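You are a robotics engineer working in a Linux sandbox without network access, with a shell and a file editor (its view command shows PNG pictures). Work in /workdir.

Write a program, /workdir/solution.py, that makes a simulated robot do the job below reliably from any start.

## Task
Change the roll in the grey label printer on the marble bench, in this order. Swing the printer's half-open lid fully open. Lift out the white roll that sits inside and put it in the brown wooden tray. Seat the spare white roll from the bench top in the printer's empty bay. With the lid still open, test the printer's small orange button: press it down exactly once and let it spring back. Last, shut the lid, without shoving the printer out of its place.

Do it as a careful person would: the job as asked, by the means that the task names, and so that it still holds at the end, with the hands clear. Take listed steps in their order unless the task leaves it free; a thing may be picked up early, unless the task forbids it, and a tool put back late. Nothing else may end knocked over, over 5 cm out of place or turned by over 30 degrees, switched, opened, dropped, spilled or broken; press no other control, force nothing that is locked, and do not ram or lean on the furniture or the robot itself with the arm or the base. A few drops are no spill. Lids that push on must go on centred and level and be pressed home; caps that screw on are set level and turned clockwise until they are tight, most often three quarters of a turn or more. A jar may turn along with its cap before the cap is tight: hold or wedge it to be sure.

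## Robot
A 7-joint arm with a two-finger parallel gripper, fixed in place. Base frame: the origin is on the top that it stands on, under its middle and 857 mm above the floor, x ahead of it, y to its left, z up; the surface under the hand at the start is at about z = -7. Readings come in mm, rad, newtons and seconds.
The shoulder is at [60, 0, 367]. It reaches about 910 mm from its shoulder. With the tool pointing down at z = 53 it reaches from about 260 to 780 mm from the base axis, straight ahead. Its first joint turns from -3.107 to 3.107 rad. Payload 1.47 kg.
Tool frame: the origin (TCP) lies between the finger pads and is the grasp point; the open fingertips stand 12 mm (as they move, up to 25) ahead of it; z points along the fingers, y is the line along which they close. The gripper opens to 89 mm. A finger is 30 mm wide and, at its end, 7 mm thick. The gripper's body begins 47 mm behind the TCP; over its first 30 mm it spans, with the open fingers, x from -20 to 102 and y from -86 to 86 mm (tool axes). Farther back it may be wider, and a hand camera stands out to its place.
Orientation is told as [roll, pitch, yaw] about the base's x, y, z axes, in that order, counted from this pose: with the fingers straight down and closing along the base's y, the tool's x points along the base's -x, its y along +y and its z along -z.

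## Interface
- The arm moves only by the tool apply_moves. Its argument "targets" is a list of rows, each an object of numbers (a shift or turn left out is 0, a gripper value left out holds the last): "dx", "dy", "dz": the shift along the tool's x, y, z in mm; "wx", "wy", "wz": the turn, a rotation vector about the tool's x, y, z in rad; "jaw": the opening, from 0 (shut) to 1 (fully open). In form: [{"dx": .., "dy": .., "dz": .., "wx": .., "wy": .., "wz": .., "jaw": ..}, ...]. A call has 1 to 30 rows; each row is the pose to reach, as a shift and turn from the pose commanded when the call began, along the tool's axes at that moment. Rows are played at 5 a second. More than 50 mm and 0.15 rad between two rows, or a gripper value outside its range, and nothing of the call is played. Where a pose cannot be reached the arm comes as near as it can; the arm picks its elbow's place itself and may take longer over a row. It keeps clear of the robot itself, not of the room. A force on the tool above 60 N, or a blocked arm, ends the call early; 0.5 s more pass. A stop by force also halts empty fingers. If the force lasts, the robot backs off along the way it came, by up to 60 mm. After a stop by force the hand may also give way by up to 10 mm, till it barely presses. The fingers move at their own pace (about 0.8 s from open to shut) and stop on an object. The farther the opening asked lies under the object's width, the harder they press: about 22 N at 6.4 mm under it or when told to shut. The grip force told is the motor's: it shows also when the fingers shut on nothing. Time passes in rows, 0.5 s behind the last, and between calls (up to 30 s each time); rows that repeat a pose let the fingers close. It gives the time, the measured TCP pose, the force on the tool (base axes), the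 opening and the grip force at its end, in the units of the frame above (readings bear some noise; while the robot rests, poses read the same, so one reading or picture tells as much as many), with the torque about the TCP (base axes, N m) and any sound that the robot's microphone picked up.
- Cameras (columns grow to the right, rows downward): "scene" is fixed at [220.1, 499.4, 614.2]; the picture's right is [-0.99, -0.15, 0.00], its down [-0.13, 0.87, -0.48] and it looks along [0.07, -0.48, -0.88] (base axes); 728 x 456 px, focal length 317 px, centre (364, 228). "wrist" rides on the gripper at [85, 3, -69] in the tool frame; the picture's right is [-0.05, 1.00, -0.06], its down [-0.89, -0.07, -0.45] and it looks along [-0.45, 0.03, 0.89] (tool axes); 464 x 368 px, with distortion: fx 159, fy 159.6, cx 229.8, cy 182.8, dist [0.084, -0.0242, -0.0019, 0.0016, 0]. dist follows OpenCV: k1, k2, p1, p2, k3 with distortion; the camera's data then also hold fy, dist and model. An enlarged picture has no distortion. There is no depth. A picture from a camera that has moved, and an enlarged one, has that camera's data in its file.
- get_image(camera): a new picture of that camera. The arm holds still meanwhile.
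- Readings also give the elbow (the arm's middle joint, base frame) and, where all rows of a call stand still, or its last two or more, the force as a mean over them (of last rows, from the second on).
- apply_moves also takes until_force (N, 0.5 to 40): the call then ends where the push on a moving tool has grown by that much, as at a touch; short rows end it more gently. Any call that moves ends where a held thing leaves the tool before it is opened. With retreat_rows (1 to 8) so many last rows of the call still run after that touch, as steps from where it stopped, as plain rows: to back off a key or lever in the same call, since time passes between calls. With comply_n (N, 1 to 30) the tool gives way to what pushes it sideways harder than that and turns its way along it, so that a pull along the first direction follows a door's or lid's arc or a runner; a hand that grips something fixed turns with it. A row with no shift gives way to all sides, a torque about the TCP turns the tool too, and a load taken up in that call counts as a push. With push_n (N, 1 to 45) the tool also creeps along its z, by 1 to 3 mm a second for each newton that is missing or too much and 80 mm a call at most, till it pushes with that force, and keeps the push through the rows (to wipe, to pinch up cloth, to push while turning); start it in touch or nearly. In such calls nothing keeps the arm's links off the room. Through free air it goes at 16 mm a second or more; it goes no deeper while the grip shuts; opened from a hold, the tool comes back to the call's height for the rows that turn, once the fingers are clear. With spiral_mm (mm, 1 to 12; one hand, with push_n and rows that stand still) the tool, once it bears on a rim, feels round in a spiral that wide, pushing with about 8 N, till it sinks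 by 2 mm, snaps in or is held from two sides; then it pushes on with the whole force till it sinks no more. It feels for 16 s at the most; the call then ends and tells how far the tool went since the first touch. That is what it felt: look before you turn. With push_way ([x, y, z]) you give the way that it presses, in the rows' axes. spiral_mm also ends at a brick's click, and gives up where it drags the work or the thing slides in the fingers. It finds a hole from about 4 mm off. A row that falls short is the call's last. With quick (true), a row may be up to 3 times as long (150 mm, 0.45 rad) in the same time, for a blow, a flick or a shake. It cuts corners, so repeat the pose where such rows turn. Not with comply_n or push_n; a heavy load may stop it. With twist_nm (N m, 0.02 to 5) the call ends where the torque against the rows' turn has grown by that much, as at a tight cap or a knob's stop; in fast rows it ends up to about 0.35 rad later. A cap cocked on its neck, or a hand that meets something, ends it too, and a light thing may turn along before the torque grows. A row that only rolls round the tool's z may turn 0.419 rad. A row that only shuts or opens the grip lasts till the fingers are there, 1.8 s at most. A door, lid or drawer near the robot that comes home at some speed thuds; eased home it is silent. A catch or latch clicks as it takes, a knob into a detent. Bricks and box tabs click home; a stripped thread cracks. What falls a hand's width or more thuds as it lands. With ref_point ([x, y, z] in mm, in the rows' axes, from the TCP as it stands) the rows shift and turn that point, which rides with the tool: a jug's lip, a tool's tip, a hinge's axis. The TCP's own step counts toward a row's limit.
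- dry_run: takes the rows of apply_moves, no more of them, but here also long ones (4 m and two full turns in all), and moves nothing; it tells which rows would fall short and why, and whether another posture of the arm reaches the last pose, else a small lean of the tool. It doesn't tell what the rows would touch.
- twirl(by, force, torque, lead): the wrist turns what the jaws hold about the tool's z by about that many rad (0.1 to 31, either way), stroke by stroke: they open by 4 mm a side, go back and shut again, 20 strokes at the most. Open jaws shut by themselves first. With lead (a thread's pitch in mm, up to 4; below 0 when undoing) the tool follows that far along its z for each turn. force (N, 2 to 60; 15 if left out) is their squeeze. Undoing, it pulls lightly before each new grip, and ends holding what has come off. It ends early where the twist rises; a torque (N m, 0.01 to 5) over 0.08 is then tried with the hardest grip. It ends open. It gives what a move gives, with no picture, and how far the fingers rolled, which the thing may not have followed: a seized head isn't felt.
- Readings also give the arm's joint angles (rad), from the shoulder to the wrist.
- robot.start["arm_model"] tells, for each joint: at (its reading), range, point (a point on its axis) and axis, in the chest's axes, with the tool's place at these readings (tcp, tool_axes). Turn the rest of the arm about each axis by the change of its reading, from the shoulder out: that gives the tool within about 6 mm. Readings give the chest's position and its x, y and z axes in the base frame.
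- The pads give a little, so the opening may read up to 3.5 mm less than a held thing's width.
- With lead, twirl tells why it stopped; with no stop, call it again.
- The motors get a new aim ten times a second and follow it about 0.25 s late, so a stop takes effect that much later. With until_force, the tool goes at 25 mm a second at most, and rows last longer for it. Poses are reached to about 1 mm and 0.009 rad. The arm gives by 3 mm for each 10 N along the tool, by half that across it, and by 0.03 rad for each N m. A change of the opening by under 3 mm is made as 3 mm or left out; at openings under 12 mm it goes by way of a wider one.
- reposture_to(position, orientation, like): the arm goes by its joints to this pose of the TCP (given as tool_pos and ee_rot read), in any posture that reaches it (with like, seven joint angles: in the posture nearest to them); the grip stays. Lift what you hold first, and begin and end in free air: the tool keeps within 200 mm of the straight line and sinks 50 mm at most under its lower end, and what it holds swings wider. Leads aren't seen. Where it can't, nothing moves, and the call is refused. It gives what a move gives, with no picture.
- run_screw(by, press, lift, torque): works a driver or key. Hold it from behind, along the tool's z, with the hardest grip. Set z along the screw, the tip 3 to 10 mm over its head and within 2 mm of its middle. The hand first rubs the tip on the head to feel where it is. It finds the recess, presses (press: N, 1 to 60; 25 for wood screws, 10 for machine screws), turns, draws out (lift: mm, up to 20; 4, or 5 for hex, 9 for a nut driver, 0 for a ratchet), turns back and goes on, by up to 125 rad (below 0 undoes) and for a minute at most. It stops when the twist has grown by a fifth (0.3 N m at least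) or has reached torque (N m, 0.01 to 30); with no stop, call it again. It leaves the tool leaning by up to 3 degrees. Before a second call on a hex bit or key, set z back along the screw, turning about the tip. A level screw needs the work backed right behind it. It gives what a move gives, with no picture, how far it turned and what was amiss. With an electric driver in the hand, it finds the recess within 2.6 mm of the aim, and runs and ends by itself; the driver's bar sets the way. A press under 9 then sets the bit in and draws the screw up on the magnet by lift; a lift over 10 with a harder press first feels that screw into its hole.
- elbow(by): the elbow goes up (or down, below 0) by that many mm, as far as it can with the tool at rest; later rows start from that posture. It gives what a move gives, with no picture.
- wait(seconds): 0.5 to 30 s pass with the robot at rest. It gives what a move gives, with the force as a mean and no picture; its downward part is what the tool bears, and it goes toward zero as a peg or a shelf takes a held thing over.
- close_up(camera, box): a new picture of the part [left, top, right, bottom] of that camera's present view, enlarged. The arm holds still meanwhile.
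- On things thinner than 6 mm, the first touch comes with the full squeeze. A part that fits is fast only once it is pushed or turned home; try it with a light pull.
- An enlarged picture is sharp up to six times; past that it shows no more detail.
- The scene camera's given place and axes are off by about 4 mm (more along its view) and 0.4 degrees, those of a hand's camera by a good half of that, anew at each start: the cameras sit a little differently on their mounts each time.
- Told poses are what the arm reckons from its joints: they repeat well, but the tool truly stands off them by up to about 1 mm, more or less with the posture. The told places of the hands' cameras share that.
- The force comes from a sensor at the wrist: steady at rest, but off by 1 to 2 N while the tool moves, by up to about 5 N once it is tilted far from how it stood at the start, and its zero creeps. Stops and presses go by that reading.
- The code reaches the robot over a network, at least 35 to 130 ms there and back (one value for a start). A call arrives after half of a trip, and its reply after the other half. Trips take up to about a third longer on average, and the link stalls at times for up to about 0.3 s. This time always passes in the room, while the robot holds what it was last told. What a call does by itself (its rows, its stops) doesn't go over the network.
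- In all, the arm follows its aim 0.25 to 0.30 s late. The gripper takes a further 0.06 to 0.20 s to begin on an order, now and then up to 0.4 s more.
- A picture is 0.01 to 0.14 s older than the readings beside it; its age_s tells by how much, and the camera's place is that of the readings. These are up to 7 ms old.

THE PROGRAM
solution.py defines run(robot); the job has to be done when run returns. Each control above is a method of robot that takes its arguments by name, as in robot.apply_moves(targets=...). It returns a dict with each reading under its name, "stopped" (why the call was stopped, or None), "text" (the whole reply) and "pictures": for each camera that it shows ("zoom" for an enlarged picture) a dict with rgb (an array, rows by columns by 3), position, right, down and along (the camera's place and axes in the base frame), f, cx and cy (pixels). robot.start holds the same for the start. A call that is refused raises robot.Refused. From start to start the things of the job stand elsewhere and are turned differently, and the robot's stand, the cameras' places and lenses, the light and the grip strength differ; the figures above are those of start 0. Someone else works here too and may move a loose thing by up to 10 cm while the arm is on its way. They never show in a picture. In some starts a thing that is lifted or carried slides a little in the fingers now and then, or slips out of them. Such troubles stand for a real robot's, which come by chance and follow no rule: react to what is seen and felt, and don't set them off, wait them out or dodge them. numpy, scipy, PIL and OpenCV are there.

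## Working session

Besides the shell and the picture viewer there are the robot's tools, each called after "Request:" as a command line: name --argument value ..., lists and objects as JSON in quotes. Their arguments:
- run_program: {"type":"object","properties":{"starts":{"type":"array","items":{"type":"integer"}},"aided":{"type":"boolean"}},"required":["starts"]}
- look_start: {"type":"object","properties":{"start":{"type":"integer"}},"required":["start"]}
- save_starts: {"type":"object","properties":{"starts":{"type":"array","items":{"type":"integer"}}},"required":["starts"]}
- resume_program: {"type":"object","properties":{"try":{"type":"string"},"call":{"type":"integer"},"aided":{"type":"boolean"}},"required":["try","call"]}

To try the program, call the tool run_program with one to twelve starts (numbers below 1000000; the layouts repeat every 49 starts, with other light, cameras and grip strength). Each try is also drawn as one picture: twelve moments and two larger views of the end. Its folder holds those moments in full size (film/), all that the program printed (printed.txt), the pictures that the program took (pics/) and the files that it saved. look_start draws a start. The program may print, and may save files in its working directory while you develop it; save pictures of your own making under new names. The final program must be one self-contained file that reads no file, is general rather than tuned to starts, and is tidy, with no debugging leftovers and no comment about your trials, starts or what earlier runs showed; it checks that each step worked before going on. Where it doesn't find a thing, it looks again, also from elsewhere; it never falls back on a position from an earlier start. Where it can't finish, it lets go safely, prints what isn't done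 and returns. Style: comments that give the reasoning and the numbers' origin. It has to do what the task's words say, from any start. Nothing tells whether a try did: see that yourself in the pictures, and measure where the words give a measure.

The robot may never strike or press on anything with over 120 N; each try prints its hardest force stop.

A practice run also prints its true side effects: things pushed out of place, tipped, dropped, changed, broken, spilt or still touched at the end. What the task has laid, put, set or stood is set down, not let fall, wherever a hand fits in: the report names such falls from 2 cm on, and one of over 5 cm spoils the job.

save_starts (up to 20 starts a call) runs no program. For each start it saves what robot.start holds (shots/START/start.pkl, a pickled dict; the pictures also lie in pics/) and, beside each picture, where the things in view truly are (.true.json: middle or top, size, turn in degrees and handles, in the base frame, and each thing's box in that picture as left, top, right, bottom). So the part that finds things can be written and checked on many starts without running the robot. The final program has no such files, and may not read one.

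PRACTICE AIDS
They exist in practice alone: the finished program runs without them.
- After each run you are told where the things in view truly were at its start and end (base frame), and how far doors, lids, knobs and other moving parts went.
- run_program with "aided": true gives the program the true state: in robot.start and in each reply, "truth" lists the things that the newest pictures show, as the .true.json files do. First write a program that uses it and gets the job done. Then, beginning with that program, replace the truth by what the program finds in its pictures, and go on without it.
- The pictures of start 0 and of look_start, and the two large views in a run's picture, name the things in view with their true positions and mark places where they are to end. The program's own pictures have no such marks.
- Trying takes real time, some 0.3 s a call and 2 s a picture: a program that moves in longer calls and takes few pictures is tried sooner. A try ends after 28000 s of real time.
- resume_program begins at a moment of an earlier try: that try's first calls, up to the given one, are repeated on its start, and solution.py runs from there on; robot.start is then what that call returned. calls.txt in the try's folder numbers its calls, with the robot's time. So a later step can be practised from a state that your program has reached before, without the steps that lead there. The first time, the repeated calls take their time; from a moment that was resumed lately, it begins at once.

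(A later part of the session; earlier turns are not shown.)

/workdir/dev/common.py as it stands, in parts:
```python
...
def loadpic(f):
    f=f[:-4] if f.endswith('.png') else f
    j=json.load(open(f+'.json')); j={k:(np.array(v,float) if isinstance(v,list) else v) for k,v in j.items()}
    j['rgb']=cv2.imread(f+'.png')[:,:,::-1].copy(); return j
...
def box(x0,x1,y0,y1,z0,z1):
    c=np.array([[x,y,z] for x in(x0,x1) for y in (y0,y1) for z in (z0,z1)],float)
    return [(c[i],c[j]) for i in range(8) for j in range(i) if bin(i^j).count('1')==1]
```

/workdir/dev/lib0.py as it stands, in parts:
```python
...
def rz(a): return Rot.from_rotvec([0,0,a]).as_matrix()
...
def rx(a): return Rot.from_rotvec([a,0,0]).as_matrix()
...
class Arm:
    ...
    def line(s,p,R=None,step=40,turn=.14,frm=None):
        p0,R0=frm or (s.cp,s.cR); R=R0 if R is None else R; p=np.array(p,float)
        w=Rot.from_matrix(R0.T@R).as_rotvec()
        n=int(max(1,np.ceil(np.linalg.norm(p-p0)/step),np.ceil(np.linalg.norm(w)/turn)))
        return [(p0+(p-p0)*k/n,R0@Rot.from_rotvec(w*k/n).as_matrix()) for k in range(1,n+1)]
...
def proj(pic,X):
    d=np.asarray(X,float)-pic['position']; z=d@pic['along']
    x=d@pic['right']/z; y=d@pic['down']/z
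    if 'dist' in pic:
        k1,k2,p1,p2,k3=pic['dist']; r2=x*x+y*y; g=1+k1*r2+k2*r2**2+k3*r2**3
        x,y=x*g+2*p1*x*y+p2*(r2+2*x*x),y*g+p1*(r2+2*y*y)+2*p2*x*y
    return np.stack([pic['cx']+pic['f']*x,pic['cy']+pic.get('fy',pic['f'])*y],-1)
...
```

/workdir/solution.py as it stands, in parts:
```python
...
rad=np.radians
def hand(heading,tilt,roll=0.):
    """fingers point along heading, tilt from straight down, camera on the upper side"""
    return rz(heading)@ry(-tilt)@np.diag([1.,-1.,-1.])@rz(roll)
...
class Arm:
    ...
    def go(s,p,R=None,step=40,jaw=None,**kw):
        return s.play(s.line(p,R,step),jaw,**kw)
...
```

View /workdir/pics/a2.png

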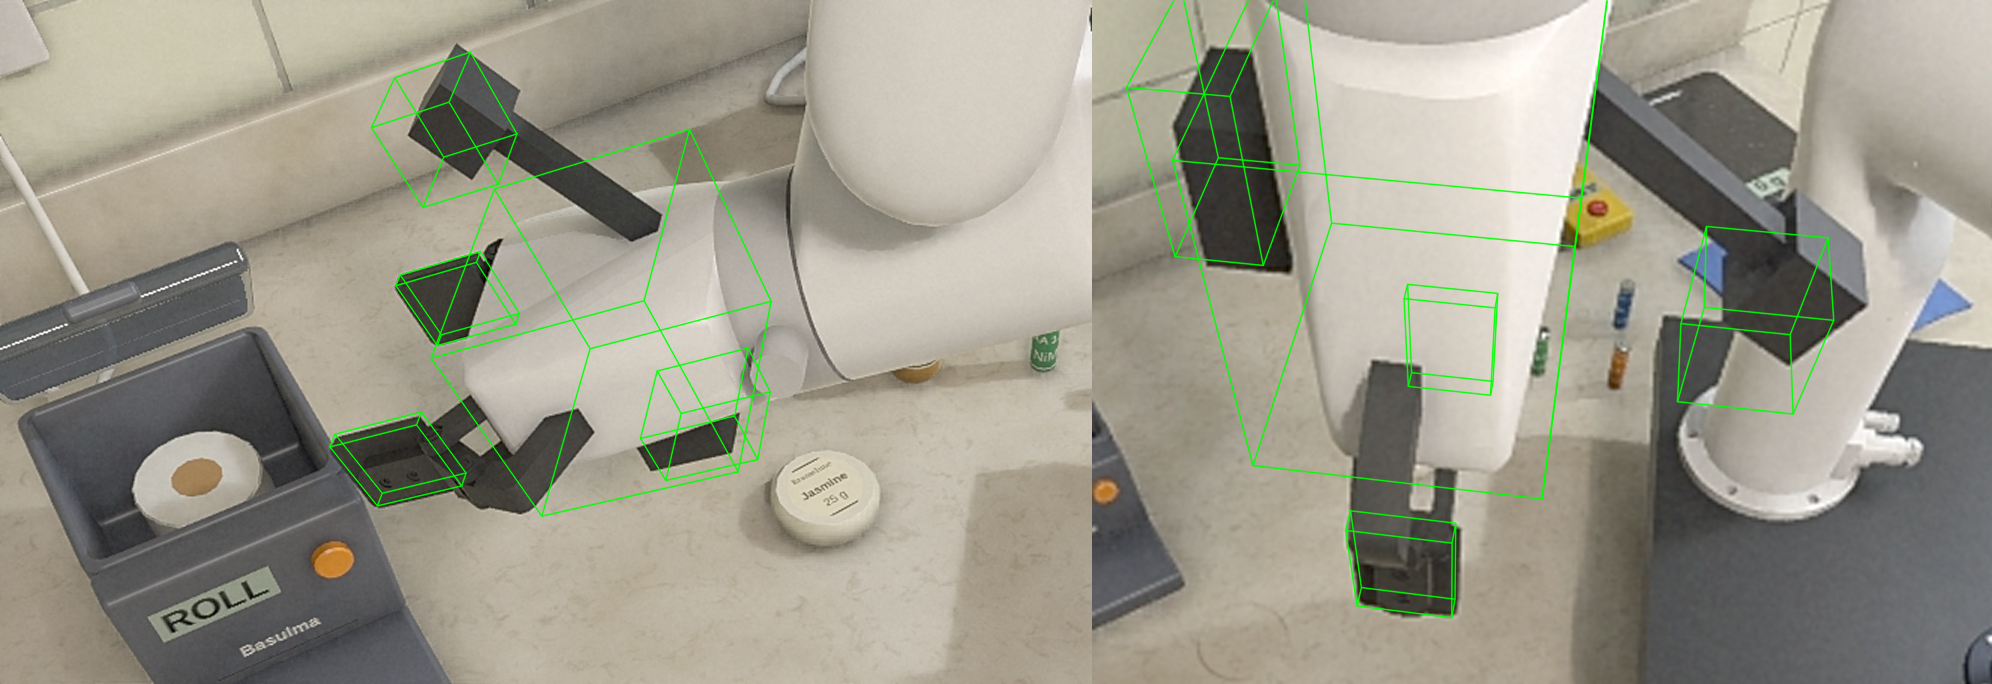

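```bash
cd /workdir; mkdir -p src; cat > src/a_head.py <<'E'
"""Change the roll in the label printer, test its button and shut its lid.

Units are mm, rad and N. The printer's frame has its origin on the bench under
the middle of the lid's hinge, x along the hinge, y toward the front and z up.
A hand pose is (x, y, z, heading, tilt): the fingers close along a level line
and lean from straight down toward the heading by the tilt, the camera on top.
"""
import itertools

import cv2
import numpy as np
from scipy import ndimage
from scipy.optimize import least_squares
from scipy.spatial.transform import Rotation

DEG = np.pi / 180
UP = np.array([0.0, 0.0, 1.0])

# The printer's shape, measured in close-ups; boxes are (low corner, high corner).
BODY = ((-60, 1, 0), (60, 131, 100))
FOOT = ((-60, 1, 0), (60, 191, 22))
BAY = ((-55, 6, 26), (55, 106, 100))
SEAT = np.array([0.0, 56.0, 26.0])        # middle of the bay's floor
DISPLAY = ((-10, 131, 65), (45, 131, 85))
BUTTON = np.array([-36.0, 137.0, 75.0])   # middle of its face; it slides along -y
BUTTON_RADIUS, BUTTON_TRAVEL = 9.0, 3.0
HINGE = np.array([0.0, 0.0, 102.0])
LID = ((-60, 1, 0), (60, 113, 12))        # counted from the hinge, with the lid shut
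TAB = ((-15, 113, 2), (15, 133, 8))
LID_STOP = 105 * DEG
ROLL_RADIUS, ROLL_HEIGHT, CORE_RADIUS = 30.0, 50.0, 12.0
TRAY_FLOOR, TRAY_RIM, TRAY_WALL = 6.0, 25.0, 12.0

# The printer stands with its back to a wall with sockets, under a loaded shelf
# whose front edge is about over the hinge (printer's frame).
WALL = ((-2000, -600, 0), (2000, -165, 2000))
SHELF = ((-2000, -600, 455), (2000, -12, 2000))
BENCH = ((-2000, -600, -100), (2000, 2000, 0))
# The robot's own plate and camera pole (base frame).
PLATE = ((-160, -125, -20), (142, 202, 95))
POLE = ((-155, 115, 0), (-75, 195, 1500))

FULL_GAP = 89.0
# The two edges of the shut fingertips in the tool's frame: 30 wide, 25 ahead.
UPPER_TIP = np.array([15.0, 0.0, 25.0])
LOWER_TIP = np.array([-15.0, 0.0, 25.0])


class Trouble(Exception):
    """A step did not go as it should."""


# ---------------------------------------------------------------- geometry

def turn(axis, angle):
    return Rotation.from_euler(axis, angle).as_matrix()


def wrap(angle):
    return (angle + np.pi) % (2 * np.pi) - np.pi


def unit(v):
    return v / np.linalg.norm(v, axis=-1, keepdims=True)


def level(heading):
    return np.array([np.cos(heading), np.sin(heading), 0.0])


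def corners(box):
    return np.array(list(itertools.product(*zip(*box))), float)


def ring(count):
    """Level unit vectors all round."""
    return np.array([level(a) for a in np.arange(count) * 2 * np.pi / count])


class Frame:
    """A place and a set of axes, given in the base frame."""

    def __init__(self, origin=(0, 0, 0), yaw=0.0, axes=None):
        self.origin = np.array(origin, float)
        self.yaw = yaw
        self.axes = turn('z', yaw) if axes is None else axes

    def to_base(self, points):
        return self.origin + np.asarray(points, float) @ self.axes.T

    def to_local(self, points):
        return (np.asarray(points, float) - self.origin) @ self.axes


def lid_frame(printer, angle):
    return Frame(printer.to_base(HINGE), axes=printer.axes @ turn('x', angle))


def hand_frame(pose):
    axes = turn('z', pose[3]) @ turn('y', -pose[4]) @ np.diag([1.0, -1.0, -1.0])
    return Frame(pose[:3], axes=axes)


def hand_pose(place, heading, tilt, tool_point=(0, 0, 0)):
    """The pose that brings a point of the tool to a place."""
    pose = np.array([0, 0, 0, heading, tilt], float)
    pose[:3] = place - hand_frame(pose).to_base(tool_point)
    return pose


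def shifted(pose, shift):
    return pose + np.r_[shift, 0, 0]


def box_distance(points, frame, box):
    local = frame.to_local(points)
    return np.linalg.norm(local - np.clip(local, *box), axis=-1)


E
cat > src/b_arm.py <<'E'
# ---------------------------------------------------------------- the arm

def rows_through(poses, step):
    """Cut a chain of poses into rows under the robot's limit of 0.15 rad."""
    rows = []
    for a, b in zip(poses, poses[1:]):
        span = max(np.linalg.norm((b - a)[:3]) / step, np.linalg.norm((b - a)[3:]) / 0.13)
        count = int(np.ceil(span - 1e-6))
        rows += [a + (b - a) * (k + 1) / count for k in range(count)]
    return rows or [poses[-1]]


def hand_balls(gap):
    """Balls (x, y, z, radius) in the tool's frame that cover the hand."""
    # The fingers swing on 55 mm links, from 12 mm ahead when open to 25 when shut.
    tip = np.sqrt(55 ** 2 - (gap / 2 - 9) ** 2) - 30
    side = [(8, gap / 2 + 4, tip - 6, 8), (-8, gap / 2 + 4, tip - 6, 8),      # fingertip
            (0, gap / 2 + 2, tip - 26, 15), (0, gap / 2 + 18, tip - 56, 17),  # finger
            (0, gap / 4 + 50, -62, 16), (0, 30, -70, 26), (0, 16, -115, 40)]  # knuckle, body
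    middle = [(88, 0, -72, 28), (55, 0, -105, 20),                            # camera, stalk
              (-32, 0, -92, 22), (-32, 0, -115, 22), (0, 0, -165, 56), (0, 0, -240, 50)]
    return np.array(side + [(x, -y, z, r) for x, y, z, r in side] + middle, float)


class Chain:
    """The arm's kinematics, to foresee where its links go."""

    def __init__(self, start):
        model, chest = start['arm_model'], np.array(start['chest position'])
        self.rest = np.array(model['at'])
        self.low, self.high = np.array(model['range']).T
        self.points = np.array(model['point']) + chest
        self.axes = unit(np.array(model['axis']))
        self.tool = Frame(model['tcp'] + chest, axes=np.array(model['tool_axes']).T)
        self.shoulder = self.points[1]

    def forward(self, joints):
        """The tool's frame, and a point and the direction of each joint's axis."""
        turns = Rotation.from_rotvec(self.axes * (joints - self.rest)[:, None]).as_matrix()
        rot, shift, points, axes = np.eye(3), np.zeros(3), [], []
        for point, axis, own in zip(self.points, self.axes, turns):
            points.append(rot @ point + shift)
            axes.append(rot @ axis)
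            shift = shift + rot @ (point - own @ point)
            rot = rot @ own
        tool = Frame(rot @ self.tool.origin + shift, axes=rot @ self.tool.axes)
        return tool, np.array(points), np.array(axes)

    def follow(self, joints, goal):
        """Go to a nearby tool frame with the least joint motion, as the robot does.

        Gives the joints, the miss in mm and balls that cover forearm and elbow.
        """
        lever = 300.0  # mm that count as much as a radian
        for _ in range(3):
            tool, points, axes = self.forward(joints)
            miss = np.r_[(goal.origin - tool.origin) / lever,
                         np.cross(tool.axes.T, goal.axes.T).sum(0) / 2]
            slope = np.vstack([np.cross(axes, tool.origin - points).T / lever, axes.T])
            joints = joints + slope.T @ np.linalg.solve(slope @ slope.T + 1e-3 * np.eye(6), miss)
        # The forearm passes the wrist on one side and sticks out 133 mm there.
        elbow, wrist, ahead, side = points[3], points[5], axes[4], -axes[5]
        balls = [(*wrist, 48), (*(wrist + 85 * side), 48), (*(wrist + 80 * side - 70 * ahead), 45),
                 (*(wrist + 40 * side - 140 * ahead), 50), (*(wrist - 210 * ahead), 50),
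                 (*(wrist - 280 * ahead), 55), (*elbow, 70), (*(elbow - 85 * axes[3]), 60)]
        return joints, lever * np.linalg.norm(miss), np.array(balls)


class Arm:
    """Moves the hand to poses in the base frame and keeps the latest readings."""

    def __init__(self, robot):
        self.robot = robot
        self.chain = Chain(robot.start)
        self.clicks = 0
        self._read(robot.start)
        self._adopt_measured()

    def _read(self, reply):
        axes = turn('xyz', reply['ee_rot']) @ np.diag([-1.0, 1.0, -1.0])
        self.tool = Frame(reply['tool_pos'], axes=axes)
        self.joints = np.array(reply['joint angles'])
        self.force = np.array(reply.get('mean force', reply['contact_force']))
        self.gap = reply['finger_gap']
        self.clicks += str(reply.get('heard', '')).count('click')

    def _adopt_measured(self):
        """After a stop, the robot counts its rows from about where the tool is."""
        axes = self.tool.axes
        self.aim = self.tool
        self.pose = np.r_[self.tool.origin, np.arctan2(axes[0, 1], -axes[1, 1]),
                          np.arctan2(axes[2, 0], -axes[2, 2])]

    def play(self, poses, gap=None, until_force=None):
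        """Play poses as rows. Tells whether the touch asked for ended them."""
        options = {'until_force': until_force} if until_force else {}
        for first in range(0, len(poses), 22):  # 22 rows stay under half a turn
            part, rows = poses[first:first + 22], []
            for frame in map(hand_frame, part):
                spin = Rotation.from_matrix(self.aim.axes.T @ frame.axes).as_rotvec()
                values = np.r_[self.aim.to_local(frame.origin), spin].tolist()
                rows.append(dict(zip(('dx', 'dy', 'dz', 'wx', 'wy', 'wz'), values)))
                if gap is not None:
                    rows[-1]['jaw'] = gap / FULL_GAP
            reply = self.robot.apply_moves(targets=rows, **options)
            self._read(reply)
            DEBUG_reply(self, reply)
            if reply['stopped'] or 'out of reach' in reply['text']:
                self._adopt_measured()
                if until_force and 'as much as was asked' in (reply['stopped'] or ''):
                    return True
                raise Trouble(reply['stopped'] or 'a pose was out of reach')
            self.pose, self.aim = part[-1], hand_frame(part[-1])
        return False

    def move(self, *poses, step=35.0, gap=None):
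        """Go through free air; step is the length of a row, a fifth of the speed."""
        self.play(rows_through(self._chained(poses), step), gap)
        # Unloaded, the tool stands at its aim: that wears off what a stop left over.
        slack = Rotation.from_matrix(self.tool.axes @ self.aim.axes.T).as_rotvec()
        self.aim = Frame((self.aim.origin + self.tool.origin) / 2,
                         axes=Rotation.from_rotvec(slack / 2).as_matrix() @ self.aim.axes)

    def feel(self, *poses, force, step=4.0):
        """Go slowly until the push on the tool has grown by force; tells if it did."""
        return self.play(rows_through(self._chained(poses), step), until_force=force)

    def nudge(self, shift=(0, 0, 0)):
        """Make a small step and give the force at rest, where the sensor is steady."""
        self.play([shifted(self.pose, shift)])
        self._read(self.robot.wait(seconds=0.5))
        return self.force

    def set_gap(self, gap):
        self.play([self.pose] * 3, gap)

    def _chained(self, poses):
        """The present pose and these, each heading reached the short way round."""
        chain = [self.pose]
        for pose in poses:
            chain.append(np.r_[pose[:3], chain[-1][3] + wrap(pose[3] - chain[-1][3]), pose[4]])
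        return chain

    def strain(self, rows, joints, solids, hand):
        """How near rows come to solids, joint ends and a straight wrist or elbow.

        Gives that as a cost, infinite where they can't be played, and the last joints.
        """
        balls, path = [], []
        for frame in map(hand_frame, rows):
            joints, miss, links = self.chain.follow(joints, frame)
            spare = np.minimum(joints - self.chain.low, self.chain.high - joints).min()
            # With a straight wrist (joint 6 at 0) the forearm would whip round.
            if miss > 1.5 or spare < 0.08 or joints[5] < 0.2:
                return np.inf, joints
            path.append((spare, joints[5]))
            balls += [links, np.c_[frame.to_base(hand[:, :3]), hand[:, 3]]]
        balls = np.vstack(balls)
        room = np.min([box_distance(balls[:, :3], *solid) for solid in solids], 0) - balls[:, 3]
        room = room.reshape(len(rows), -1)
        link_room, hand_room = room[:, :len(links)].min(), room[:, len(links):].min()
        if link_room < 12 or hand_room < 4:
            return np.inf, joints
        spare, bend = np.min(path, 0)
        comfort = np.array([spare / 0.5, bend / 0.65, link_room / 50, hand_room / 20])
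        return float(np.sum(np.maximum(1 / comfort - 1, 0))), joints

    def route(self, goal, solids, hand, height, then=(), then_hand=None):
        """The cheapest way to a pose: up to the height, across, and down.

        The poses in then must be playable from its end. Gives the cost and the rows.
        """
        start, best = self.pose, (np.inf, None)
        a, b = (shifted(p, UP * max(0, height - p[2])) for p in (start, goal))
        (r0, az0), (r1, az1) = ((np.hypot(*v[:2]), np.arctan2(v[1], v[0]))
                                for v in (a[:3] - self.chain.shoulder, b[:3] - self.chain.shoulder))
        # The last joint reads about azimuth minus heading and can't pass half a turn.
        twist = self.joints[6] + wrap(az0 - start[3] - self.joints[6])
        swing = wrap(az1 - az0)
        heading = start[3] + swing + twist - wrap(az1 - goal[3])
        b, goal, *then = (p + [0, 0, 0, heading - goal[3], 0] for p in (b, goal, *then))
        # Ways across: straight, round the shoulder, and round it with the hand upright.
        arc = [np.r_[self.chain.shoulder[:2] + max(r0 + (r1 - r0) * t, 330)
                     * level(az0 + swing * t)[:2], (a + (b - a) * t)[2:]] for t in (0.25, 0.5, 0.75)]
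        upright = [np.r_[p[:3], h, 0] for p, h in zip(arc, (a[3], arc[1][3], b[3]))]
        for extra, across in ((0.0, []), (0.1, arc), (0.6, upright)):
            if best[0] <= extra + 0.2:
                break
            rows = rows_through([start, a, *across, b, goal], 35.0)
            cost, joints = self.strain(rows, self.joints, solids, hand)
            if then and np.isfinite(cost):
                cost += self.strain(rows_through([goal, *then], 25.0), joints, solids, then_hand)[0]
            cost += extra + 0.004 * len(rows)
            if cost < best[0]:
                best = cost, rows
        return best


E
cat > src/z_debug.py <<'E'


# ---- debug only
np.set_printoptions(precision=2, suppress=True, linewidth=200)
KNOWN=('time_s','tool_pos','ee_rot','contact_force','wrist_torque','finger_gap','finger_force','joint angles','elbow','chest position','chest axes','mean force',"joints allow a turn about the tool's z of")
LAST={}
def DEBUG_reply(arm,rep):
    extra=[l[:150] for l in rep['text'].split('\n') if l.split(':')[0] not in KNOWN]
    if extra: print('   >> t=%.1f'%rep['time_s'],extra)
    if 'truth' in rep:
        now=[(t['name'][-4:],t.get('centre',t.get('top')),t.get('tilt')) for t in rep['truth'] if t['name']=='label roll' or (t['name']=='amenity tray' and 'top' in t)]
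        if now!=LAST.get('now'): print('   tr t=%.1f'%rep['time_s'],'tcp',arm.tool.origin,'gap',arm.gap,now,[arm.tool.to_local(c).round(0) for n,c,_ in now if n=='roll' and np.linalg.norm(arm.tool.to_local(c))<70])
        LAST['now']=now; LAST['truth']=rep['truth']
def DEBUG(*a): print('#',*a)
E
cat > src/aided.py <<'E'
TILT=33*DEG
class Job:
    def __init__(s,robot):
        s.robot=robot; s.arm=Arm(robot); s.update(robot.start['truth'])
    def update(s,th):
        s.th=th
        lid=[t for t in th if t['name']=='label printer lid']
        if lid:
            lid=lid[0]; s.P=Frame(np.array(lid['pivot'])-HINGE,np.arctan2(lid['axis'][1],lid['axis'][0])); s.lid=lid['now']*DEG; s.h=s.P.yaw-np.pi/2
        for t in th:
            if t['name']=='amenity tray' and 'top' in t: s.tray=Frame(np.array(t['top'])-UP*6,t['yaw']*DEG); s.half=np.array(t['size'])/2+12
        s.rolls=[np.array(t['centre']) for t in th if t['name']=='label roll']
    def pic(s,cam,X=None,half=100):
        rep=s.robot.get_image(camera=cam); pic=rep['pictures'][cam]; s.update(rep['truth'])
        import json
        open('meta.jsonl','a').write(json.dumps(dict(cam=cam,pos=list(pic['position']),tool=rep.get('tool_pos',s.arm.tool.origin.tolist()),axes=s.arm.tool.axes.tolist(),gap=s.arm.gap,truth=rep['truth'],tag=s.tag))+'\n')
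        if X is not None:
            d=X-pic['position']; z=d@pic['along']; u=np.array([pic['cx']+pic['f']*(d@pic['right'])/z,pic['cy']+pic['f']*(d@pic['down'])/z]); h=half*pic['f']/z; H,W=pic['rgb'].shape[:2]
            try: s.robot.close_up(camera=cam,box=[int(b) for b in (max(0,u[0]-h),max(0,u[1]-h),min(W,u[0]+h),min(H,u[1]+h))])
            except s.robot.Refused as e: print(e)
    def solids(s):
        return [(Frame(),PLATE),(Frame(),POLE)]+[(s.P,b) for b in (BODY,FOOT,WALL,SHELF,BENCH)]+[(lid_frame(s.P,s.lid),b) for b in (LID,TAB)]
    def at(s,X,tilt,tp=(0,0,0)): return hand_pose(s.P.to_base(X),s.h,tilt,tp)
    def travel(s,goal,height=185,held=False):
        hb=hand_balls(s.arm.gap)
        c,rows=s.arm.route(goal,s.solids(),hb,s.P.origin[2]+height); DEBUG('route',c)
        if rows is None: raise Trouble('no route')
        s.arm.move(*rows); DEBUG('q',s.arm.joints)
    def choose(s,poses,gap):
        import time; t=time.time(); best=(np.inf,None,None)
        for extra,p in poses:
            if extra>best[0]: continue
            c,rows=s.arm.route(shifted(p,UP*60),s.solids(),hand_balls(s.arm.gap),s.P.origin[2]+185,[p],hand_balls(gap))
            if c+extra<best[0]: best=(c+extra,rows,p)
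        DEBUG('choose',best[0],best[2],time.time()-t)
        if best[1] is None: raise Trouble('no pose')
        s.arm.move(*best[1]); DEBUG('q',s.arm.joints); return best[2]
    def run(s):
        a=s.arm; s.tag='start'; s.pic('scene',s.P.to_base((0,90,90)),150)
        s.travel(s.at((-110,235,190),58*DEG),250); s.tag='look'; s.pic('wrist',s.P.to_base((0,80,100)),150); s.tag='fingers'; s.pic('wrist',a.tool.to_base((0,0,0)),55)
        a.move(s.at((110,235,190),58*DEG)); s.tag='look'; s.pic('wrist',s.P.to_base((0,80,100)),150)
        L=lambda an,r,t,tilt,tp: hand_pose(lid_frame(s.P,an*DEG).to_base((0,r,t)),s.h,tilt*DEG,tp)
        an=s.lid/DEG-10
        a.move(L(an,190,0,56,UPPER_TIP),gap=0); a.move(L(an,102,0,56,UPPER_TIP),step=15)
        f0=a.nudge(); a.move(*[L(x,102,0,56,UPPER_TIP) for x in np.linspace(an,101,14)[1:]],step=10); f0=a.nudge()
        n=lid_frame(s.P,105*DEG).axes[:,2]
        for k in range(9):
            f=a.nudge(n*1.5); DEBUG('lid',k,s.P.axes.T@(f-f0),[t['now'] for t in LAST['truth'] if t['name']=='label printer lid'])
            if -(f-f0)@n>1.2: break
        a.move(s.at((0,100,215),56*DEG),s.at((-110,200,200),58*DEG),gap=72); s.tag='open'; s.pic('wrist',s.P.to_base((0,60,110)),160)
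        s.lid=LID_STOP
        grip=lambda top,h: hand_pose(top+UP*8-level(h)*5,h,TILT)
        old=min(s.rolls,key=lambda c:np.linalg.norm(c-s.P.to_base(SEAT)))
        g=grip(old+UP*25,s.h); a.move(shifted(g,UP*95),shifted(g,UP*50)); s.tag='bay'; s.pic('wrist',old+UP*25,75)
        DEBUG('touch',a.feel(g,force=4),a.tool.origin-g[:3]); a.set_gap(0); s.tag='held'; s.pic('wrist')
        a.move(shifted(g,UP*105),step=15); s.pic('wrist'); s.pic('scene')
        sh=a.chain.shoulder; v=s.tray.origin-sh; az=np.arctan2(v[1],v[0]); lim=s.half-12-30-12
        loc=s.tray.axes.T@(-level(az)); C=[]
        for k,pull in enumerate((0,35,90)):
            spot=s.tray.to_base(np.r_[np.clip(loc[:2]*pull,-lim,lim),56])
            C+=[(.15*k,grip(spot,az-o*DEG)) for o in (0,20,40,60,80)]
        g=s.choose(C,80); s.tag='tray'; s.pic('wrist'); s.pic('scene')
        DEBUG('touch',a.feel(shifted(g,-UP*12),force=3),a.tool.origin-g[:3]); a.set_gap(84); a.move(shifted(g,UP*120)); s.tag='placed'; s.pic('wrist'); s.pic('scene')
        new=max(s.rolls,key=lambda c:np.linalg.norm(c-g[:3])); v=new-sh; az=np.arctan2(v[1],v[0])
        g=s.choose([(abs(o-60)/300,grip(new+UP*25,az-o*DEG)) for o in (60,40,80,20,100,0,120,140,-60,-90,-120)],84); s.tag='spare'; s.pic('wrist',new+UP*25,75)
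        new=min(s.rolls,key=lambda c:np.linalg.norm(c-g[:3])); g=grip(new+UP*25,g[3]); a.move(shifted(g,UP*60),shifted(g,UP*30))
        DEBUG('touch',a.feel(g,force=4),a.tool.origin-g[:3]); a.set_gap(0)
        g=grip(s.P.to_base(SEAT)+UP*50,s.h); s.travel(shifted(g,UP*101)); s.tag='overbay'; s.pic('wrist')
        DEBUG('touch',a.feel(shifted(g,-UP*12),force=3),a.tool.origin-g[:3]); a.set_gap(70); a.move(shifted(g,UP*70),step=15); s.tag='bay'; s.pic('wrist',g[:3],75)
        a.move(s.at((-36,190,160),45*DEG),gap=0); a.move(s.at(BUTTON+[0,35,0],45*DEG,UPPER_TIP)); s.tag='button'; s.pic('wrist',s.P.to_base(BUTTON+[0,15,0]),45)
        a.move(s.at(BUTTON+[0,4,0],45*DEG,UPPER_TIP),step=8); f0=a.nudge(); c0=a.clicks; more=0
        for k in range(9):
            f=a.nudge(-s.P.axes[:,1]*1.3); DEBUG('btn',k,s.P.axes.T@(f-f0),a.clicks-c0,[t['now'] for t in LAST['truth'] if t['name']=='print button'])
            if a.clicks>c0:
                more+=1
                if more>2: break
        a.move(s.at(BUTTON+[0,35,0],45*DEG,UPPER_TIP)); a.move(s.at((0,170,265),52*DEG))
        H=LOWER_TIP-[0,0,20]
        p=shifted(L(105,133,8,52,H),UP*9); a.move(shifted(p,-hand_frame(p).axes[:,2]*30),p,step=25); DEBUG('hook',a.joints)
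        DEBUG('pull',a.feel(*[L(x,133+(110-x)*.1,8,52,H) for x in np.linspace(102,62,9)],force=5,step=5)); DEBUG([t['now'] for t in LAST['truth'] if t['name']=='label printer lid'])
        a.move(shifted(a.pose,UP*20),L(66,135,25,32,LOWER_TIP),L(66,100,20,32,LOWER_TIP),step=15)
        DEBUG('push',a.feel(*[L(x,100,12,32,LOWER_TIP) for x in np.linspace(62,5,10)],force=5,step=5))
        f0=a.nudge(); c0=a.clicks
        for k in range(14):
            f=a.nudge(-UP*1.6); DEBUG('shut',k,s.P.axes.T@(f-f0),a.clicks-c0,s.P.to_local(a.tool.to_base(LOWER_TIP)),[t['now'] for t in LAST['truth'] if t['name']=='label printer lid'])
            if (f-f0)[2]>12 and a.clicks>c0: break
        a.move(shifted(a.pose,UP*40),s.at((-110,235,190),58*DEG),gap=89); s.tag='shut'; s.pic('wrist',s.P.to_base((0,80,100)),150)
def run(robot):
    j=Job(robot)
    try: j.run()
    except Trouble as e:
        print('TROUBLE',e); j.tag='trouble'; j.pic('wrist'); j.pic('scene'); j.arm.nudge(); robot.wait(seconds=3); j.arm.move(shifted(j.arm.pose,UP*60),gap=89); j.pic('wrist')
    print('.'*1900)
E
cat src/a_head.py src/b_arm.py src/aided.py src/z_debug.py > solution.py; sed -i "s/    print('.'\*1900)/    print(' '*2500)/" solution.py src/aided.py
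```

```text
(no output)
```

Request:
run_program --starts '[1]' --aided true

```text
start 1: the program ran to its end; ended at 145 s after 126 calls; force stops 0; side effects: none; picture: runs/007_start1/film.png
truly, at the start (base frame, mm): label printer lid middle [544.0, -353.0, 139.0], turned to 37.2 degrees (shut 0.0, open 105.0); label roll middle [543.0, -338.0, 48.0], turned -177.0 degrees; amenity tray top [884.0, 5.0, 3.0], turned -170.0 degrees; label roll middle [416.0, -174.0, 22.0], turned -155.0 degrees; toothpaste tube middle [375.0, -476.0, 531.0], turned 164.0 degrees; toothpaste tube middle [309.0, -481.0, 531.0], turned -176.0 degrees; toothpaste tube middle [237.0, -486.0, 531.0], turned -165.0 degrees; hand cream tube middle [168.0, -486.0, 531.0], turned 179.0 degrees; toothpaste tube middle [381.0, -539.0, 531.0], turned 171.0 degrees; toothpaste tube middle [310.0, -539.0, 531.0], turned -174.0 degrees; toothpaste tube middle [243.0, -545.0, 531.0], turned -176.0 degrees
truly, at the end (base frame, mm): label printer lid middle [548.0, -417.0, 153.0], turned to 105.0 degrees (shut 0.0, open 105.0); label roll middle [883.0, 4.0, 28.0], turned -110.0 degrees; amenity tray top [884.0, 5.0, 3.0], turned -170.0 degrees; label roll middle [543.0, -340.0, 48.0], turned -155.0 degrees; print button middle [503.0, -264.0, 72.0], slid to -0.0 (shut 0.0, open 3.0); label printer middle [541.0, -300.0, 47.0], turned -177.0 degrees; wrapped jasmine soap middle [236.0, -217.0, 6.0], turned -152.0 degrees; mini shampoo bottle middle [188.0, -339.0, 39.0], turned 162.0 degrees; rechargeable battery middle [110.0, -281.0, 22.0], turned -177.0 degrees; label printer cord middle [570.0, -491.0, 43.0]; spares drawer middle [417.0, -18.0, -182.0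], slid to 0.0 (shut 0.0, open 336.0); rechargeable battery middle [57.0, -233.0, 22.0], turned -177.0 degrees; label printer plug middle [566.0, -585.0, 167.0], turned -177.0 degrees
truly, parts that move: label printer lid turns from 0 (shut) to 105 (open) degrees: 37.2 at the start, 37.2 to 105 on the way, 105 at the end; print button slides from 0 (shut) to 3 (open) mm: -0 at the start, -0 to 3 on the way, -0 at the end; spares drawer slides from 0 (shut) to 336 (open) mm: 0 at the start, 0 to 0 on the way, 0 at the end; steriliser box start button slides from 0 (shut) to 3 (open) mm: -0 at the start, -0 to -0 on the way, -0 at the end; steriliser box lid turns from 0 (shut) to 105 (open) degrees: -0 at the start, -0 to -0 on the way, -0 at the end; battery drawer slides from 0 (shut) to 336 (open) mm: 0 at the start, 0 to 0 on the way, 0 at the end
```

```bash
cd /workdir/runs/007_start1; grep -v "   tr " printed.txt | cut -c1-150 | sed 's/ *$//' | head -70
```

```text
# route 0.4528161581647529
# q [-0.45  0.18  0.48  2.52 -1.37  1.14  2.63]
# lid 0 [0.45 1.17 0.08] [101.7]
# lid 1 [ 0.33  0.96 -0.44] [102.5]
# lid 2 [0.65 1.08 0.11] [103.3]
# lid 3 [-0.02  1.1  -0.03] [104.4]
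# lid 4 [0.54 1.55 1.37] [105.0]
# touch False [ 0.35 -0.39 -0.4 ]
# choose 0.064 [879.29   6.68  61.    -0.34   0.58] 0.06405282020568848
# q [-0.19  1.35  0.59  0.77 -1.12  0.71  0.89]
   >> t=48.5 ["stopped in row 17: the force on the tool changed by as much as was asked; the commanded pose now lies on the row's line, as far along a
# touch True [-0.09  0.02 -0.1 ]
# choose 0.4919881599029598 [ 415.66 -169.01   55.     -1.5     0.58] 0.1634232997894287
# q [-0.61  0.23  0.34  2.54 -1.35  0.62  2.44]
# touch False [0.34 0.61 0.2 ]
# route 0.09573734353064497
# q [-0.71  0.47  0.25  1.96 -1.06  0.69  1.85]
   >> t=70.0 ["stopped in row 6: the force on the tool changed by as much as was asked; the commanded pose now lies on the row's line, as far along as
# touch True [ 0.65 -0.12  0.6 ]
# btn 0 [0.08 0.03 0.25] 0 [-0.0]
# btn 1 [-0.09  0.05  0.02] 0 [-0.0]
# btn 2 [-0.13 -0.   -0.14] 0 [-0.0]
# btn 3 [-0.16  0.65  0.44] 0 [0.5]
# btn 4 [0.53 0.81 0.18] 0 [1.6]
   >> t=89.2 ['heard: click']
# btn 5 [ 0.36  1.08 -0.02] 1 [2.8]
# btn 6 [0.07 2.84 0.16] 1 [3.0]
# btn 7 [-0.1   2.86  0.39] 1 [3.0]
# hook [-0.65  0.5   0.09  1.81 -1.38  0.74  1.99]
# pull False
# [105.0]
# push False
# shut 0 [ 0.19 -0.23  0.37] 0 [  0.02  99.04 121.35] [105.0]
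# shut 1 [ 0.53 -0.12  0.25] 0 [  0.01  98.84 119.35] [105.0]
# shut 2 [0.63 0.17 0.33] 0 [  0.13  99.24 118.05] [105.0]
# shut 3 [0.68 0.18 0.5 ] 0 [  0.12  99.04 116.35] [105.0]
# shut 4 [0.76 0.37 0.18] 0 [  0.31  98.83 114.45] [105.0]
# shut 5 [ 0.42 -0.    0.24] 0 [  0.1   98.74 113.55] [105.0]
# shut 6 [0.7  0.11 0.08] 0 [ -0.52  98.27 111.25] [105.0]
# shut 7 [ 0.81  0.2  -0.05] 0 [ -0.52  98.37 109.85] [105.0]
# shut 8 [0.53 0.1  0.11] 0 [ -0.32  98.26 108.75] [105.0]
# shut 9 [ 0.49  0.16 -0.01] 0 [ -0.21  98.45 106.15] [105.0]
# shut 10 [0.15 0.29 0.21] 0 [ -0.32  98.36 105.25] [105.0]
# shut 11 [ 0.68  0.03 -0.02] 0 [ -0.21  98.45 103.15] [105.0]
# shut 12 [ 0.64  0.46 -0.2 ] 0 [ -0.22  98.35 101.65] [105.0]
# shut 13 [0.49 0.28 0.09] 0 [ -0.11  98.45 100.25] [105.0]
```

```bash
cd /workdir/dev; cat >> common.py <<'E'
def loadrun(run):
    """pictures of a run with their meta"""
    d=f'/workdir/runs/{run}'; M=[json.loads(l) for l in open(d+'/meta.jsonl')]
    fs=sorted(glob.glob(d+'/pics/*.png'))[2:]; out=[]; i=-1
    for f in fs:
        if 'zoom' not in f: i+=1
        out.append((f,M[i]))
    return out
E
cat > ov4.py <<'E'
from common import *
from lib0 import proj,rz,rx
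out=[]
R=loadrun('007_start1'); print([(f.split('/')[-1],m['tag']) for f,m in R])
sel=[(f,m) for f,m in R if (m['tag'] in('look','open') and 'zoom' in f) or m['tag']=='overbay']
for f,m in sel:
    pic=loadpic(f); lid=[t for t in m['truth'] if t['name']=='label printer lid'][0]; o=np.array(lid['pivot'])-[0,0,102]; yaw=np.arctan2(lid['axis'][1],lid['axis'][0])
    P=lambda X:o+np.asarray(X,float)@rz(yaw).T
    L=box(-60,60,1,113,0,12)+box(-15,15,113,133,2,8); Rl=rx(np.radians(lid['now'])); L=[(Rl@a+[0,0,102],Rl@b+[0,0,102]) for a,b in L]
    sc=2; im=cv2.resize(pic['rgb'][:368,:,::-1],None,fx=sc,fy=sc,interpolation=cv2.INTER_CUBIC)
    for a,b in L+box(-60,60,1,131,99.9,100):
        p,q=[tuple(int(round(v*16)) for v in (proj(pic,P(x))+.5)*sc-.5) for x in(a,b)]
        cv2.line(im,p,q,(0,255,0),1,cv2.LINE_AA,4)
    out.append(im[:600])
cv2.imwrite('/workdir/pics/a2.png',np.vstack([np.hstack(out[i:i+2]) for i in (0,2)]))
E
python3 ov4.py
```

```text
[('001_scene.png', 'start'), ('002_zoom.png', 'start'), ('004_wrist.png', 'look'), ('005_zoom.png', 'look'), ('006_wrist.png', 'fingers'), ('007_zoom.png', 'fingers'), ('010_wrist.png', 'look'), ('011_zoom.png', 'look'), ('035_wrist.png', 'open'), ('036_zoom.png', 'open'), ('038_wrist.png', 'bay'), ('039_zoom.png', 'bay'), ('043_wrist.png', 'held'), ('045_wrist.png', 'held'), ('046_scene.png', 'held'), ('048_wrist.png', 'tray'), ('049_scene.png', 'tray'), ('054_wrist.png', 'placed'), ('055_scene.png', 'placed'), ('057_wrist.png', 'spare'), ('058_zoom.png', 'spare'), ('065_wrist.png', 'overbay'), ('072_wrist.png', 'bay'), ('073_zoom.png', 'bay'), ('076_wrist.png', 'button'), ('077_zoom.png', 'button'), ('146_wrist.png', 'shut'), ('147_zoom.png', 'shut')]
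```

View /workdir/pics/a2.png

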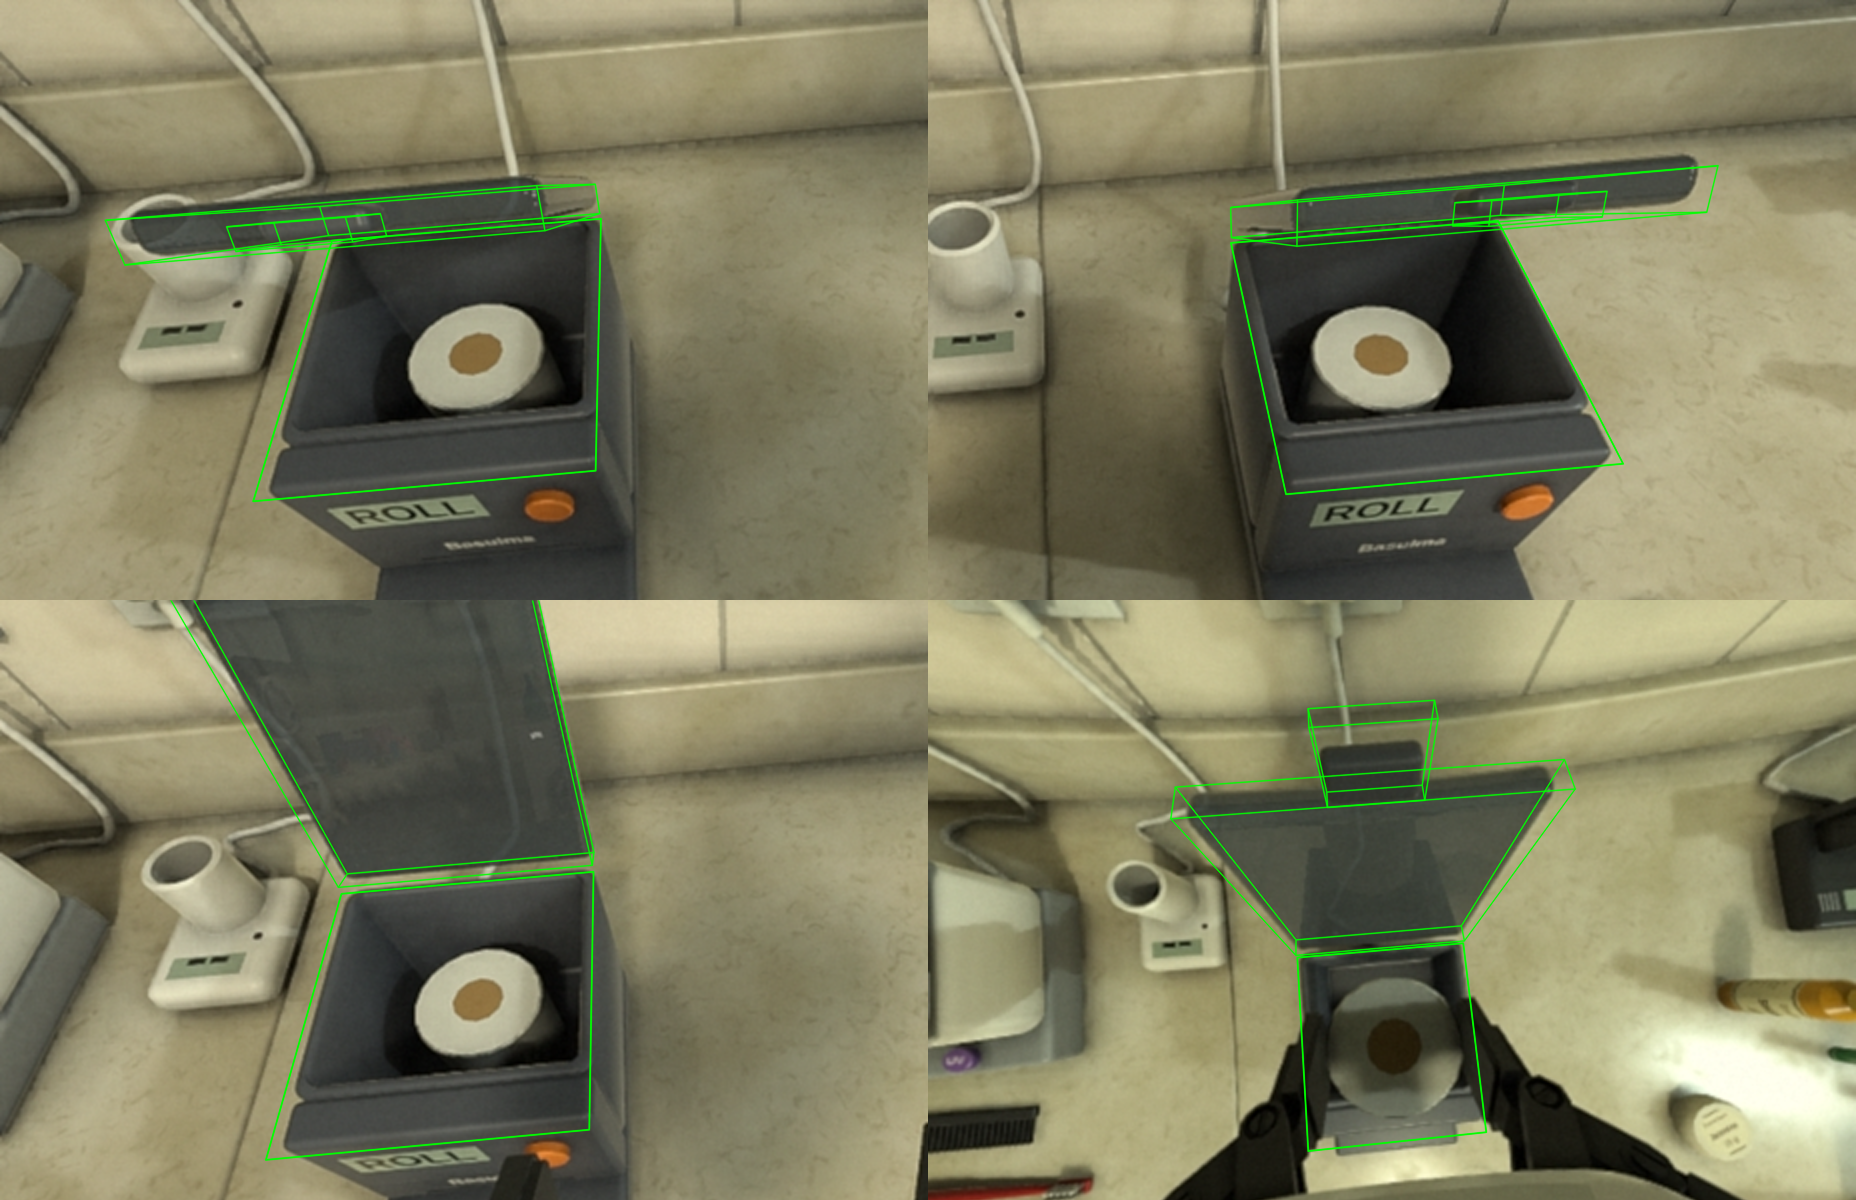

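```bash
cd /workdir; sed -i 's/(60, 113, 12)/(60, 112, 12)/; s/TAB = ((-15, 113, 2), (15, 133, 8))/TAB = ((-15, 112, 2), (15, 124, 8))/' src/a_head.py
sed -i 's/L(105,133,8,52,H)/L(105,123,8,52,H)/; s/L(x,133+(110-x)\*.1,8,52,H)/L(x,123+(110-x)*.1,8,52,H)/' src/aided.py
cat src/a_head.py src/b_arm.py src/aided.py src/z_debug.py > solution.py
```

```text
(no output)
```

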